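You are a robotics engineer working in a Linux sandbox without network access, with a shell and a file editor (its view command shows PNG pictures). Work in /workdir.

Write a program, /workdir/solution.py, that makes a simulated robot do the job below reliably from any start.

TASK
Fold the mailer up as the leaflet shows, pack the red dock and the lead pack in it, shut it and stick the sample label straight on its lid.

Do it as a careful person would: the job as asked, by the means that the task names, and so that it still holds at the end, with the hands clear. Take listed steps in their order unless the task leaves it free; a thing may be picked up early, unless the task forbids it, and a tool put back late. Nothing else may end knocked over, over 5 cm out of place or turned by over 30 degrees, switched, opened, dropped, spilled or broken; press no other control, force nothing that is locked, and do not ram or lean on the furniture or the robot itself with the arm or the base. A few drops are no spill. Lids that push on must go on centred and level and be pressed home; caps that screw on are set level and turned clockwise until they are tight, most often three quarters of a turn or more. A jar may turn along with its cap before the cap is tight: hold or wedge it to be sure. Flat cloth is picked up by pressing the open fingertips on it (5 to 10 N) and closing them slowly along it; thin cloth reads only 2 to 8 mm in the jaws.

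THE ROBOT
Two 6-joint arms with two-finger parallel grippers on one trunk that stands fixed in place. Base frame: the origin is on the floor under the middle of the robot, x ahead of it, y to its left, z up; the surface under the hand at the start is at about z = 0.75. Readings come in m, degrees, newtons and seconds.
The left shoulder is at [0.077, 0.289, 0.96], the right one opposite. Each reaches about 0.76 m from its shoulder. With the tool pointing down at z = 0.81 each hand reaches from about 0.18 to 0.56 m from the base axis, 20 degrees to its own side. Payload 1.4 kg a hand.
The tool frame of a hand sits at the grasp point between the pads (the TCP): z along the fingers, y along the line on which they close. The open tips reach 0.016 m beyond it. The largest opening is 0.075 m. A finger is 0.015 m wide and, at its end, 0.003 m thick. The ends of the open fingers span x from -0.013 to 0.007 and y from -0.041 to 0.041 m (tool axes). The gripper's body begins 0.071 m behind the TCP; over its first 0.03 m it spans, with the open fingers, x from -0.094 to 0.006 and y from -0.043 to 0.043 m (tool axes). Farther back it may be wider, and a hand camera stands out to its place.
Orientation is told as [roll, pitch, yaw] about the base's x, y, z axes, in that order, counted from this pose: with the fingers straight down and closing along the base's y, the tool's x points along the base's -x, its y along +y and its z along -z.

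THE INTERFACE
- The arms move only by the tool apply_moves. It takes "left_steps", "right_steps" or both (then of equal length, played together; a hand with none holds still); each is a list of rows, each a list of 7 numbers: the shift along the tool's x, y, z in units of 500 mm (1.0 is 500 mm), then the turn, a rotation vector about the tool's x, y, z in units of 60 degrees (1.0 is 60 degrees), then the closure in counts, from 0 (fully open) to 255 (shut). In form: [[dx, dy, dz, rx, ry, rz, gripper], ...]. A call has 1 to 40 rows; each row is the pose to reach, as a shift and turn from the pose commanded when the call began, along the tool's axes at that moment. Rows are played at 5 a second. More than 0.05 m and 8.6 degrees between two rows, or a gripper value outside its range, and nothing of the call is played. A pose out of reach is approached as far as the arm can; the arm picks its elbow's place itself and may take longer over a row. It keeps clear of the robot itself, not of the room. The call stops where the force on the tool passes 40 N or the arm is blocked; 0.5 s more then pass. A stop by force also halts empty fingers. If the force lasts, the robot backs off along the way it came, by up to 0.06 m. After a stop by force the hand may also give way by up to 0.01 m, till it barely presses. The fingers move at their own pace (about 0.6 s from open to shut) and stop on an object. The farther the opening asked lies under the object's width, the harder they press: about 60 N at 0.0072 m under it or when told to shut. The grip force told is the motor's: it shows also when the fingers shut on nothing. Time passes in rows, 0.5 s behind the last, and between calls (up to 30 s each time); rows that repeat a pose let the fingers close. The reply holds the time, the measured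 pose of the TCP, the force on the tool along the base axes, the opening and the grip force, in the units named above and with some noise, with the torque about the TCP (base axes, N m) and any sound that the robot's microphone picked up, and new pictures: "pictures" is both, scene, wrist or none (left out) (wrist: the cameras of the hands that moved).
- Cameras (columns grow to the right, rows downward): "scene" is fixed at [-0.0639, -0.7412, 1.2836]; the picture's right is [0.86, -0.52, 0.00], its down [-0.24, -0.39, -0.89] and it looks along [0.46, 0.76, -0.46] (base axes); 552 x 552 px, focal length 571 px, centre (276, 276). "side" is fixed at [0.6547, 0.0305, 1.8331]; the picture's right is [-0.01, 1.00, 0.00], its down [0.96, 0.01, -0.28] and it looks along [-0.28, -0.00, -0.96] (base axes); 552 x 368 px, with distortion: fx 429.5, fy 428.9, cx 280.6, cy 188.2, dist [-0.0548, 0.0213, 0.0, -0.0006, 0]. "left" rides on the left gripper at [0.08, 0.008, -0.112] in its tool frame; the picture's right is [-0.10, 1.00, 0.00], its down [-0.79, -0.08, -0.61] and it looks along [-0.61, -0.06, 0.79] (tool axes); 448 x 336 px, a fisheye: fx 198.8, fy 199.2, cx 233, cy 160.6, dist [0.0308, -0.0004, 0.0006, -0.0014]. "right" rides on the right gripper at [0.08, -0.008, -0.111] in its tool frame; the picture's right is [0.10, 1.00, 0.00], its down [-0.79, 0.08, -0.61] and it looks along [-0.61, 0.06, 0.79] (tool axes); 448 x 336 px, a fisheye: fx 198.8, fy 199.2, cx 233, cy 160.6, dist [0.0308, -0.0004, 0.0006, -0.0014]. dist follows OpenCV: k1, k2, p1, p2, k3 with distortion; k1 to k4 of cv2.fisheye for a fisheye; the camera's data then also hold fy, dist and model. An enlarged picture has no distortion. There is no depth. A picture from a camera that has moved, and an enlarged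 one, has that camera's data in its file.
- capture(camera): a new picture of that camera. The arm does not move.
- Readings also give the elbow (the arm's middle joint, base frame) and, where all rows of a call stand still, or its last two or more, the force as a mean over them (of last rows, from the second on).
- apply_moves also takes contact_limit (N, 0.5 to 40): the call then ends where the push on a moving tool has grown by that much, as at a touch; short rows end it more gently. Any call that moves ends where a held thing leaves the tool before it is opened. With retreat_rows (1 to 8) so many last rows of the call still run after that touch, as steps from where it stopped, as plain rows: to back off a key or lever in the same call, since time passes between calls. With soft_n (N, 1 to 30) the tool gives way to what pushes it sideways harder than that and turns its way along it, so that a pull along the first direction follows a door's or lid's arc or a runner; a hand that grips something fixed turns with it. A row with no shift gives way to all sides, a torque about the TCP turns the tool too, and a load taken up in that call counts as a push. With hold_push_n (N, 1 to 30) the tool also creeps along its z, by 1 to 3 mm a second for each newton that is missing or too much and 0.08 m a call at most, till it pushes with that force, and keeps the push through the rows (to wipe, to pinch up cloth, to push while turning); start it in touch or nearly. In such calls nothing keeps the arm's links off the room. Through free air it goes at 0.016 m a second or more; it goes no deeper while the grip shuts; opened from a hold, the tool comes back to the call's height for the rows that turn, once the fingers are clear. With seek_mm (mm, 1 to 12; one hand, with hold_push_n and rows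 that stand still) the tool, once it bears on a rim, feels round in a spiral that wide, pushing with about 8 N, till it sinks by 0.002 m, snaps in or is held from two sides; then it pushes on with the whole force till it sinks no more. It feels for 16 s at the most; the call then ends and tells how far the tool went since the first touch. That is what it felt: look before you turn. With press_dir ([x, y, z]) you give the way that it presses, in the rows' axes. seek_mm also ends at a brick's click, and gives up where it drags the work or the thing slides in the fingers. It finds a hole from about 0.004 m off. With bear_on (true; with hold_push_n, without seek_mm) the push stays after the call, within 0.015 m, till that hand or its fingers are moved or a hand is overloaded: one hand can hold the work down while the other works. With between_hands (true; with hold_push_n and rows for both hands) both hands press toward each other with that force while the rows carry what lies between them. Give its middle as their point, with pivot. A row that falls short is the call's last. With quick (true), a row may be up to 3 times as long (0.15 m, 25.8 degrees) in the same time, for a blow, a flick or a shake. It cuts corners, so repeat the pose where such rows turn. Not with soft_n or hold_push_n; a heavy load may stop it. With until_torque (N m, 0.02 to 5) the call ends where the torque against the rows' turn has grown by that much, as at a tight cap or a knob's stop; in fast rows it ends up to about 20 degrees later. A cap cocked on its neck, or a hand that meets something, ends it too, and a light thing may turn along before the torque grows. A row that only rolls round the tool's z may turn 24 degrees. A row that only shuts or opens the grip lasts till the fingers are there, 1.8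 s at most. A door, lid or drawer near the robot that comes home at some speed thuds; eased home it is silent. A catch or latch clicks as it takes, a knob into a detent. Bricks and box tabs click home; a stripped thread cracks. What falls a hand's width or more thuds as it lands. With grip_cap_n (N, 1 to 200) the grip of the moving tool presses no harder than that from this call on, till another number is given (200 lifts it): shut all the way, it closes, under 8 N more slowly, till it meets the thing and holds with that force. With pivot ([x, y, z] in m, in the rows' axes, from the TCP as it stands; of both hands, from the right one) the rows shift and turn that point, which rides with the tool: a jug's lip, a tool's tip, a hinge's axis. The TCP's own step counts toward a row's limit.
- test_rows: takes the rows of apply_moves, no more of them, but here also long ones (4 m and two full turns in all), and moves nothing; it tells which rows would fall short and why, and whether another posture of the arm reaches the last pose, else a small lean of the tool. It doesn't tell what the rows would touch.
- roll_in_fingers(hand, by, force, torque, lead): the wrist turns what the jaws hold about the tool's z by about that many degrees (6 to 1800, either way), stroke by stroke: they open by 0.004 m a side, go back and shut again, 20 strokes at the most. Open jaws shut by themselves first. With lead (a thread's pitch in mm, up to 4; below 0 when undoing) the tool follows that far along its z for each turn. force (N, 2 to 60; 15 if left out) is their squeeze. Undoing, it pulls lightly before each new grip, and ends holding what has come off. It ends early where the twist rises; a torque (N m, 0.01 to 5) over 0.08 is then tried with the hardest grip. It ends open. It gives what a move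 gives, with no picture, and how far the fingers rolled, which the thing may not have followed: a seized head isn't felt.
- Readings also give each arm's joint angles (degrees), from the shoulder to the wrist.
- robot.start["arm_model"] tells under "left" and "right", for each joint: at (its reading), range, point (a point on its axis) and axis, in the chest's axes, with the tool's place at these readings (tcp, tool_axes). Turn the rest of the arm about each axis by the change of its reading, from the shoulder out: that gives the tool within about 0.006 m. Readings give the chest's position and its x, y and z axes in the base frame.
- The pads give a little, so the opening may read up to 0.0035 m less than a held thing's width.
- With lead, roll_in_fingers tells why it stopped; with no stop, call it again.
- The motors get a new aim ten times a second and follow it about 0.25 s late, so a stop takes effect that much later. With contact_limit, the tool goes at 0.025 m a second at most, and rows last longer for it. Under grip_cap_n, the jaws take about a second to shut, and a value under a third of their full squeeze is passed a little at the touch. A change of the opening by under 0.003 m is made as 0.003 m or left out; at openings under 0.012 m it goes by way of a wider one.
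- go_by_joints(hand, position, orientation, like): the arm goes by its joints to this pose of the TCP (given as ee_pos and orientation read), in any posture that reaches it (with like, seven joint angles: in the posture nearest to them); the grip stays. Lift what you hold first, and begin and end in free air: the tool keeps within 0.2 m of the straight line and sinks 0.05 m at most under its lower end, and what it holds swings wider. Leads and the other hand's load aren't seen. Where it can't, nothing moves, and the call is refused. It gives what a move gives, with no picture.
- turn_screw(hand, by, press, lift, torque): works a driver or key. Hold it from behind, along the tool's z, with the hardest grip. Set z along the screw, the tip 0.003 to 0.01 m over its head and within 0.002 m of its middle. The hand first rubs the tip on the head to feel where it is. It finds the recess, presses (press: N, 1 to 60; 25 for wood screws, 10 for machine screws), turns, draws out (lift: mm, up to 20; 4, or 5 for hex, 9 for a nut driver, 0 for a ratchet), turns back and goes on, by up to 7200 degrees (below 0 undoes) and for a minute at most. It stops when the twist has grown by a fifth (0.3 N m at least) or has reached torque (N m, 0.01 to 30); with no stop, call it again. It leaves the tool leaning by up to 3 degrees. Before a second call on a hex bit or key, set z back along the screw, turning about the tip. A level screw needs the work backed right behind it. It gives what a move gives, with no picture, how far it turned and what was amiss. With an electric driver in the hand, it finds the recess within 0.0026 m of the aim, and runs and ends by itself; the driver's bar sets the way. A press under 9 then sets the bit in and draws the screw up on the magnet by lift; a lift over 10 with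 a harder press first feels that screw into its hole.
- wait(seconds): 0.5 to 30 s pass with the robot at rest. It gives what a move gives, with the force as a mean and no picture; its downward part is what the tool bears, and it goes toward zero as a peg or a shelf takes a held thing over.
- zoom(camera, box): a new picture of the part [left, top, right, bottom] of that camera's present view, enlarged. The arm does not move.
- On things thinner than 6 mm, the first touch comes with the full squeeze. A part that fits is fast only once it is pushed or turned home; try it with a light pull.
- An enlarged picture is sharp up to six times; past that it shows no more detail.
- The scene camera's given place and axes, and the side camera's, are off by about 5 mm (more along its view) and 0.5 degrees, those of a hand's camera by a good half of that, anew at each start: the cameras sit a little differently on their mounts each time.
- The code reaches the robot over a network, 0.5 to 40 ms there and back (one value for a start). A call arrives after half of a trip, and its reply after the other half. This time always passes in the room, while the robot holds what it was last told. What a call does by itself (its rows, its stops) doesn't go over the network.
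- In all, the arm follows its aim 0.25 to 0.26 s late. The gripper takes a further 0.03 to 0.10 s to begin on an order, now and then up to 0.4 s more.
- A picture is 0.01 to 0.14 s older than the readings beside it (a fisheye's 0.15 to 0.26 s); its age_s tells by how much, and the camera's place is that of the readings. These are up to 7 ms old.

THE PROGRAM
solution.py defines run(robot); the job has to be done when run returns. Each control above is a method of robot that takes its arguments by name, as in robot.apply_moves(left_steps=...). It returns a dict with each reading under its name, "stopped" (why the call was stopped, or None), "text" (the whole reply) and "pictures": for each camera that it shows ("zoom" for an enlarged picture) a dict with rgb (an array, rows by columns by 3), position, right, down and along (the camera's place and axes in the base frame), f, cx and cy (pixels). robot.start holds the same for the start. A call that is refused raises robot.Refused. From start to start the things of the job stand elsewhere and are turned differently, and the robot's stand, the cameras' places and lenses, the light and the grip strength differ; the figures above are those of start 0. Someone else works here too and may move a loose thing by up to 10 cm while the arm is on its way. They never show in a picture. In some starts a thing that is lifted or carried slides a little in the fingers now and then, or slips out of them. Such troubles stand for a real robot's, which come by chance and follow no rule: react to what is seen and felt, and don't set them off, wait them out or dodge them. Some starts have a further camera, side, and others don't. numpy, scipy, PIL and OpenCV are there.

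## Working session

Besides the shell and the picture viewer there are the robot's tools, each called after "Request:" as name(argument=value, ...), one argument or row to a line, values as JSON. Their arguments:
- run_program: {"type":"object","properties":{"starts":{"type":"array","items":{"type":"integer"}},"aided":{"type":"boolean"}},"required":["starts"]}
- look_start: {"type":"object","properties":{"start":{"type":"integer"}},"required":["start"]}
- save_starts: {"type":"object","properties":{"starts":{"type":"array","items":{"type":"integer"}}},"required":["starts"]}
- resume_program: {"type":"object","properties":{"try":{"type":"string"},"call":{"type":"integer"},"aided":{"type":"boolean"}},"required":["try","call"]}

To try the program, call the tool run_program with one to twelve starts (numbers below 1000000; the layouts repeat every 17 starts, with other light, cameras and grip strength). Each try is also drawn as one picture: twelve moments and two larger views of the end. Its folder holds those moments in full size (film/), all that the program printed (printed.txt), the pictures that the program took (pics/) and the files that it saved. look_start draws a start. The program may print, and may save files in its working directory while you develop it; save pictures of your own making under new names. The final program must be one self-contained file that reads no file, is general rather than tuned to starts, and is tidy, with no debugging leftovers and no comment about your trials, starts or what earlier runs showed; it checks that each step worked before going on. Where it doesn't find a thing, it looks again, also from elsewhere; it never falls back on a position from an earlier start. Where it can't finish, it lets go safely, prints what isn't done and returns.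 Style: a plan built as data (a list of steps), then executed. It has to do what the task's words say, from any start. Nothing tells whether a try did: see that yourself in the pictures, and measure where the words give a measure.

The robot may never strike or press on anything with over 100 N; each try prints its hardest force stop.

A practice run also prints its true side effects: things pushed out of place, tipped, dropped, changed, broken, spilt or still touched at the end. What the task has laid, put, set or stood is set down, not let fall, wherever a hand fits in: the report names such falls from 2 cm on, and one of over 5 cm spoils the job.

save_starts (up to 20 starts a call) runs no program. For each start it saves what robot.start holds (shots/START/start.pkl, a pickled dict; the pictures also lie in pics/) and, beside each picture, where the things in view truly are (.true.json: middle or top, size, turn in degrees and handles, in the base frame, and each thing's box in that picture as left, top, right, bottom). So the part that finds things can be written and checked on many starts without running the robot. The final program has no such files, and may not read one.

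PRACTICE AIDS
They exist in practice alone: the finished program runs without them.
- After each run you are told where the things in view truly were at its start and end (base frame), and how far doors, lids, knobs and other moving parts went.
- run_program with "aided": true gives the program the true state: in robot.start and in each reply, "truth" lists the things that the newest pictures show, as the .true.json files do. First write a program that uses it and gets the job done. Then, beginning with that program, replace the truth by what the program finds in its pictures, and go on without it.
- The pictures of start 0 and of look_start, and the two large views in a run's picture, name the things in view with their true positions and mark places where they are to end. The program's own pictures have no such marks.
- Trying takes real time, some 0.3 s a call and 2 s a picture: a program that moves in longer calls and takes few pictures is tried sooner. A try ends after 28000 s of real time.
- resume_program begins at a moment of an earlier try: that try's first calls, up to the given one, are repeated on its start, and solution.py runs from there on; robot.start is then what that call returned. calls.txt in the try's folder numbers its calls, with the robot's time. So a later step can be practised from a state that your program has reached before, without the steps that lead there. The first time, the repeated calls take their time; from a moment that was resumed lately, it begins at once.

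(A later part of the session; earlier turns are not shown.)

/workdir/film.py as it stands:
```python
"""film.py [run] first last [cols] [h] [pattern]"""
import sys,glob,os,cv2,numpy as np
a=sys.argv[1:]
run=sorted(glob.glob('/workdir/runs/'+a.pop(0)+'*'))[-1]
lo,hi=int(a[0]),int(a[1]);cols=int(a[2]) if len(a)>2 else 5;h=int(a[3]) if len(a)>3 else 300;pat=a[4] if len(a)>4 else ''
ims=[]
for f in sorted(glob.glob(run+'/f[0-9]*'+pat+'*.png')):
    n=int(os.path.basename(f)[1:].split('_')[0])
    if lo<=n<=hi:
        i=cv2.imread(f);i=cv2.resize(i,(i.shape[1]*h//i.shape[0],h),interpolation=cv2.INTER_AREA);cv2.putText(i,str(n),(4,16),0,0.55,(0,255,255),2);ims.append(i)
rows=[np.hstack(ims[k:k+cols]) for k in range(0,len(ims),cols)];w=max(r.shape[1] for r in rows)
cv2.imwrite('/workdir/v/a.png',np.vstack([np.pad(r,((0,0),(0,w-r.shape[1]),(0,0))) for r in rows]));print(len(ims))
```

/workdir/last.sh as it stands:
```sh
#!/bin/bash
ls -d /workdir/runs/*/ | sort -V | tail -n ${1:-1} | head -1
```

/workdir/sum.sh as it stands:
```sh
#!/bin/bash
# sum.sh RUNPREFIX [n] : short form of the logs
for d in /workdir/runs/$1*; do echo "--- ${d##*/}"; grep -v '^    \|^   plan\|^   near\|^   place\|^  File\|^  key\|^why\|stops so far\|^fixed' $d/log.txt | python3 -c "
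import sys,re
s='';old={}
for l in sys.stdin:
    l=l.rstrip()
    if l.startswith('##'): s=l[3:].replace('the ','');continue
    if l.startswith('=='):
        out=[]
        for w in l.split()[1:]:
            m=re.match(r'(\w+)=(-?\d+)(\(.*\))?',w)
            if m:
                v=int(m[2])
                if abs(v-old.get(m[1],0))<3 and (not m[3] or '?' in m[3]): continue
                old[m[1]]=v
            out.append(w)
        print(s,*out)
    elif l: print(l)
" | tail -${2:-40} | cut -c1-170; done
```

```bash
cd /workdir && rm -f v/a.png; cat $(./last.sh)/log.txt | cut -c1-170 | head -50; python3 film.py 072 609 800 6 270 scene
```

```text
       [([0.384, -0.035, 0.863], -98.0, 52, [0.831, 0.895])]
   near 0.63 [ 0.8 -4.5  2.9] [-0.3  0.3 -0.5]
     1 @666 [ 1.  0. -2.] []  []  w 0 0
       [([0.392, -0.029, 0.845], -97.0, 46, [0.815, 0.874])]
     2 @668 [ 0.  1. -1.] []  []  w 0 0
       [([0.386, -0.029, 0.84], -96.0, 34, [0.816, 0.863])]
     3 @670 [-0.  1. -1.] []  []  w 0 0
       [([0.381, -0.028, 0.834], -96.0, 24, [0.816, 0.852])]
     4 @672 [-1. -0. -2.] []  []  w 0 0
       [([0.379, -0.026, 0.828], -96.0, 5, [0.816, 0.84])]
     5 @674 [ -3.   0. -10.] []  []  w 0 0
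       [([0.378, -0.026, 0.824], -96.0, 4, [0.814, 0.834])]
CK laid call 676
       [([0.375, -0.026, 0.82], -96.0, 1, [0.815, 0.824])]
       [([0.375, -0.026, 0.82], -96.0, 1, [0.815, 0.824])]
       [([0.374, -0.026, 0.815], -96.0, 1, [0.814, 0.817])]
       [([0.371, -0.027, 0.822], -98.0, 8, [0.817, 0.828])]
       [([0.371, -0.027, 0.822], -98.0, 8, [0.817, 0.828])]
11
```

View /workdir/v/a.png

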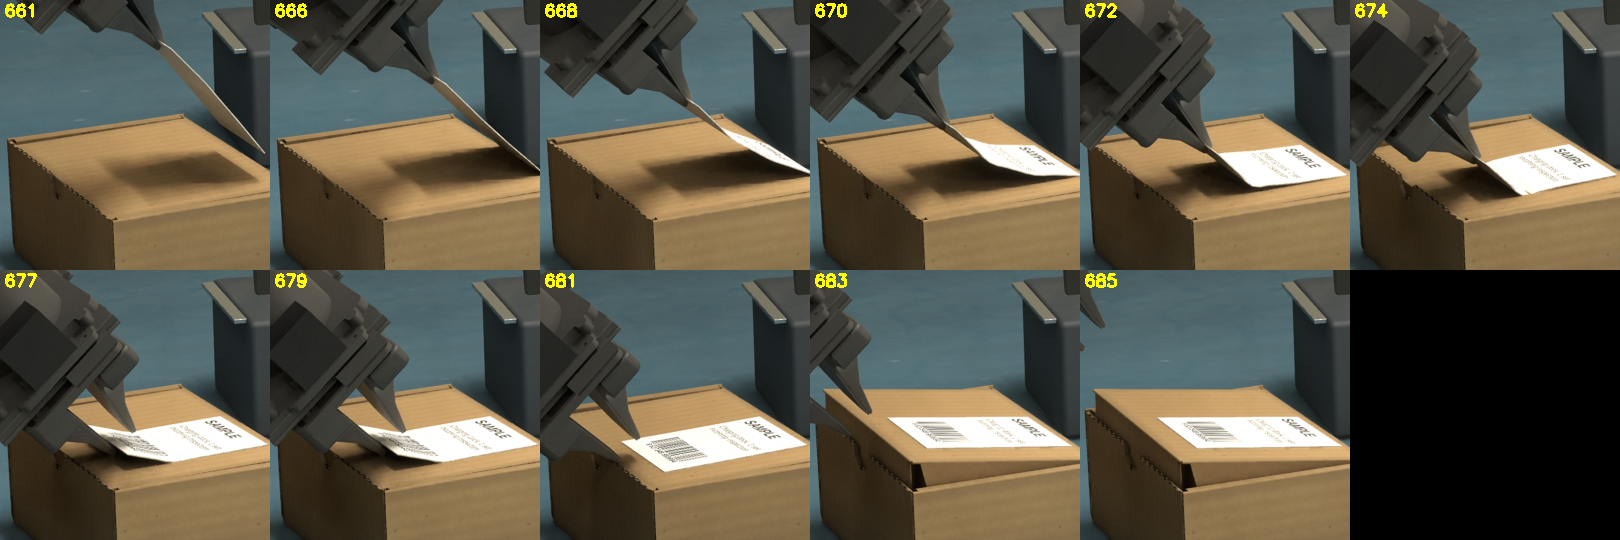

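```bash
cd /workdir; for s in 26 17 32; do echo "--- $s"; grep -A9 "^## fold in the .* back ear" runs/062_start$s/log.txt | grep -v "near" | cut -c1-110 | head -20; done; ./sum.sh 062_start26 | cut -c1-130
```

```text
--- 26
## fold in the left back ear
   plan left 0 0.28 [ 0.  -1.2  0.6 -0.4 -0.2 -0.5] 0.36 [ 0.7  0.5 -0.6  0.2 -0.2]
     3 @164 [10. -1.  6.] [0.] 16 [8] 90/85 w 0 0
     4 @165 [ 2. -3.  4.] [-1.] 28 [29] 90/83 w 0 0
     5 @166 [ 2. -0.  3.] [-0.9] 53 [49] 90/79 w 0 0
     6 @167 [-0.  0.  1.] [-0.9] 78 [70] 90/82 w 0 0
     7 @168 [-0.  2.  1.] [-0.9] 109 [90] 90/82 w 0 0
     8 @169 [ 1. -1.  0.] [-1.2] 124 [111] 90/76 w 0 0
     9 @170 [1. 0. 0.] [-1.] 143 [131] 90/74 w 0 0
--
## fold in the right back ear
   plan right 3 1.0 [-0.6 -1.2 -1.5 -0.5 -0.1  0.8] 1.11 [-0.6  0.   0.2 -0.2  0.4]
   place 12.9 1.7 1.11 [0.34  0.058] -7
   plan left 0.0 [0.]
     6 @182 [-2.  3.  1.] [] -99 [] 90/74 w 2 0
     7 @183 [-2.  2.  2.] [] -99 [] 90/74 w 2 0
== @188 t302 q0.76/1 back=74 BEL=95 BER=-13 front=90 FEL=-13 FER=-12 lid=-51 WL=40 M 342 56 -8
## fold in the right back ear
   plan right 3 0.35 [ 0.5 -1.1 -1.2  0.2  0.3  1.3] 0.61 [-0.5  0.4  0.4 -0.5  0.3]
   place 3.8 4.1 0.61 [0.354 0.05 ] 1
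--- 17
## fold in the left back ear
   plan left 0 0.39 [-0.1 -0.4  1.1  0.7 -0.6 -0.4] 0.23 [ 0.9  0.5 -0.8 -0.5 -0.1]
     3 @167 [11.  0.  6.] [0.] 18 [7] 90/82 w 0 0
     4 @168 [ 3. -2.  2.] [-1.1] 28 [27] 90/85 w 0 0
     5 @169 [ 2. -1.  1.] [-1.2] 52 [48] 90/80 w 0 0
     6 @170 [0. 1. 2.] [-1.2] 72 [69] 90/81 w 0 0
     7 @171 [1. 3. 2.] [-1.3] 96 [90] 90/75 w 0 0
     8 @172 [-0. -0.  2.] [-1.6] 112 [110] 90/72 w 0 0
     9 @173 [ 1. -4.  1.] [-1.5] 127 [131] 90/72 w 0 0
--
## fold in the right back ear
   plan right 0 0.0 [ 0.7 -0.4 -1.1  0.6  0.1 -0.4] 0.08 [-1.  -0.  -0.  -0.6  1. ]
     3 @186 [13.  1.  8.] [0.] 16 [8] 90/75 w 0 0
     4 @187 [2. 4. 6.] [-1.3] 25 [28] 90/75 w 0 0
     5 @188 [3. 1. 3.] [-1.] 48 [49] 90/74 w 0 0
     6 @189 [ 1. -2.  0.] [-1.] 79 [70] 90/72 w 0 0
     7 @190 [-1. -1.  1.] [-1.2] 104 [90] 90/73 w 0 0
     8 @191 [-1. -3. -2.] [-1.2] 127 [111] 90/69 w 0 0
     9 @192 [4. 4. 3.] [-1.4] 135 [131] 90/69 w 0 0
--- 32
## fold in the left back ear
   plan left 0 0.05 [-0.4 -0.9  0.9 -0.1 -0.8 -0.3] 0.0 [ 0.4  0.   0.1 -0.1 -0.2]
     3 @266 [11. -2.  6.] [0.] 13 [1] 88/82 w 0 0
     4 @267 [ 6. -2.  7.] [-1.3] 26 [22] 88/82 w 0 0
     5 @268 [ 2. -2.  3.] [-1.6] 43 [44] 88/78 w 0 0
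     6 @269 [ 1. -2.  1.] [-1.5] 65 [66] 88/77 w 0 0
     7 @270 [ 2.  1. -2.] [-1.2] 92 [87] 88/77 w 0 0
     8 @271 [3. 0. 0.] [-1.3] 112 [109] 88/77 w 0 0
     9 @272 [ 3. -1.  0.] [-1.1] 132 [130] 88/77 w 0 0
--
## fold in the right back ear
   plan right 0 0.31 [ 0.9 -0.4 -1.4  0.4 -0.3  0.1] 0.05 [-0.7  0.3  0.4  0.2  0.2]
     3 @286 [11.  2.  7.] [0.] 13 [2] 88/77 w 0 0
     4 @287 [7. 3. 8.] [-1.2] 28 [24] 88/78 w 0 0
     5 @288 [5. 4. 7.] [-1.5] 43 [45] 88/69 w 0 0
     6 @289 [4. 2. 4.] [-1.3] 64 [66] 88/59 w 0 0
     7 @290 [ 0. -0.  4.] [-1.2] 93 [88] 88/61 w 0 0
     8 @291 [-1. -2. -1.] [-1.2] 118 [109] 88/63 w 0 0
     9 @292 [2. 2. 1.] [-1.3] 131 [131] 88/63 w 0 0
--- 062_start26
   find pack 1.7
   find label 4.5
raise front wall @63 t69 q0.60/1 front=11 M 416 28 3
raise front wall @78 t94 q0.61/1 front=46 M 416 29 3
set front wall upright @96 t134 q0.64/1 front=90 FEL=-13 FER=-12 M 417 29 3
lift a wing @106 t153 q0.62/1 M 360 37 -8
lift a wing @123 t176 q0.63/1 WL=21 M 360 38 -8
lift a wing @139 t198 q0.63/1 WL=40 M 360 37 -8
raise back wall @160 t250 q0.75/1 back=81 BEL=-12 BER=-13 lid=-50 M 360 35 -8
fold in left back ear @178 t283 q0.75/1 back=74 BEL=95 M 359 35 -8
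fold in right back ear @188 t302 q0.76/1 M 342 56 -8
fold in right back ear @199 t324 q0.73/1 M 352 53 1
fold in right back ear @218 t359 q0.78/1 back=50 BER=88 M 352 51 1
fold in left front ear @236 t392 q0.74/1 BER=89(86) front=79 FEL=87 M 352 50 1
fold in right front ear @254 t424 q0.78/1 FER=91 M 353 50 1
kink left flap @264 t444 q0.75/1 M 322 18 -2
kink left flap @279 t465 q0.76/1 IL=17 M 323 18 -2
straighten front wall @288 t481 q0.52/1 back=38(50?) BER=90(86) front=83(90) FEL=5(87) FER=4(90) IL=21(18) TL=3 M 328 17 -2
fold in left front ear @307 t516 q0.54/1 BER=90(86) front=94(77) FEL=126(99) FER=7(90) IL=22(18) TL=3(1) M 329 33 -8
fold in right front ear @325 t547 q0.76/1 back=52 BER=87 front=78 FEL=98 FER=92 IL=17 M 325 36 -7
straighten back wall @334 t564 q0.77/1 back=69(79?) lid=-53 TL=4(1) M 326 34 -8
roll in left wall @345 t585 q0.77/1 M 368 -6 -21
   ! 356 stopped in row 2 (left hand): the held thing left the tool; the commanded pose is now the measured one
   ! 357 stopped in row 1 (left hand): the held thing left the tool; the commanded pose is now the measured one
   ! 359 stopped in row 2 (left hand): the held thing left the tool; the commanded pose is now the measured one
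   ! 361 stopped in row 2 (left hand): the held thing left the tool; the commanded pose is now the measured one
   ! 363 stopped in row 2 (left hand): the held thing left the tool; the commanded pose is now the measured one
   ! 367 stopped in row 2 (left hand): the held thing left the tool; the commanded pose is now the measured one
   ! 371 stopped in row 4 (left hand): the held thing left the tool; the commanded pose is now the measured one
   ! 372 stopped in row 19 (left hand): the held thing left the tool; the commanded pose is now the measured one
   ! 379 stopped in row 10 (left hand): the held thing left the tool; the commanded pose is now the measured one
roll in left wall @395 t662 q0.74/1 back=60 BEL=89(86) front=81 FEL=88 IL=77(73) OL=55 TL=31(36) M 370 26 -25
roll in left wall @410 t682 q0.74/1 back=68 BEL=96 FEL=99 IL=-11(75) lid=-56(-53?) TL=90(4) M 369 25 -25
   ! 420 stopped in row 2 (left hand): the held thing left the tool; the commanded pose is now the measured one
   ! 430 stopped in row 2 (left hand): the held thing left the tool; the commanded pose is now the measured one
   ! 434 stopped in row 10 (left hand): the held thing left the tool; the commanded pose is now the measured one
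roll in left wall @449 t741 q0.74/1 back=59 BEL=88(85) BER=75 FEL=89 IL=79(74) OL=58 TL=30(34) M 385 55 -34
fold in right back ear @465 t774 q0.75/1 back=53 BER=89 IL=79(74) TL=30(34) M 384 55 -34
Traceback (most recent call last):
<run_path>.Trouble: could not roll in the left wall
```

```bash
cd /workdir && wc -l src/*.py exp/dev.py && cat mk.sh dr.sh sum.sh last.sh
```

```text
   133 src/a_geom.py
   107 src/b_kin.py
    74 src/c_cam.py
   138 src/d_blank.py
    83 src/e_room.py
   272 src/f_rig.py
    96 src/g_acalib.py
   287 src/g_track.py
   131 src/g_zsurvey.py
   183 src/h_stroke.py
   418 src/i_fold.py
    95 src/j_lid.py
   102 src/k_pack.py
    33 src/l_label.py
    64 src/p_plan.py
   127 exp/dev.py
  2343 total
#!/bin/bash
# ./mk.sh exp/x.py [RUN@call] : library + dev helpers + experiment
cd /workdir; cat src/[a-x]_*.py exp/dev.py $1 > solution.py; echo "RESUME='$2'" >> solution.py; python3 -m py_compile solution.py
#!/bin/bash
# dr.sh exp ck : build and dry-run
./mk.sh $1 $2; rm -f /tmp/dry/log.txt; python3 dry.py $2; grep -v '^     \|offset' /tmp/dry/log.txt | tail -${3:-12} | cut -c1-150
#!/bin/bash
# sum.sh RUNPREFIX [n] : short form of the logs
for d in /workdir/runs/$1*; do echo "--- ${d##*/}"; grep -v '^    \|^   plan\|^   near\|^   place\|^  File\|^  key\|^why\|stops so far\|^fixed' $d/log.txt | python3 -c "
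import sys,re
s='';old={}
for l in sys.stdin:
    l=l.rstrip()
    if l.startswith('##'): s=l[3:].replace('the ','');continue
    if l.startswith('=='):
        out=[]
        for w in l.split()[1:]:
            m=re.match(r'(\w+)=(-?\d+)(\(.*\))?',w)
            if m:
                v=int(m[2])
                if abs(v-old.get(m[1],0))<3 and (not m[3] or '?' in m[3]): continue
                old[m[1]]=v
            out.append(w)
        print(s,*out)
    elif l: print(l)
" | tail -${2:-40} | cut -c1-170; done
#!/bin/bash
ls -d /workdir/runs/*/ | sort -V | tail -n ${1:-1} | head -1
```

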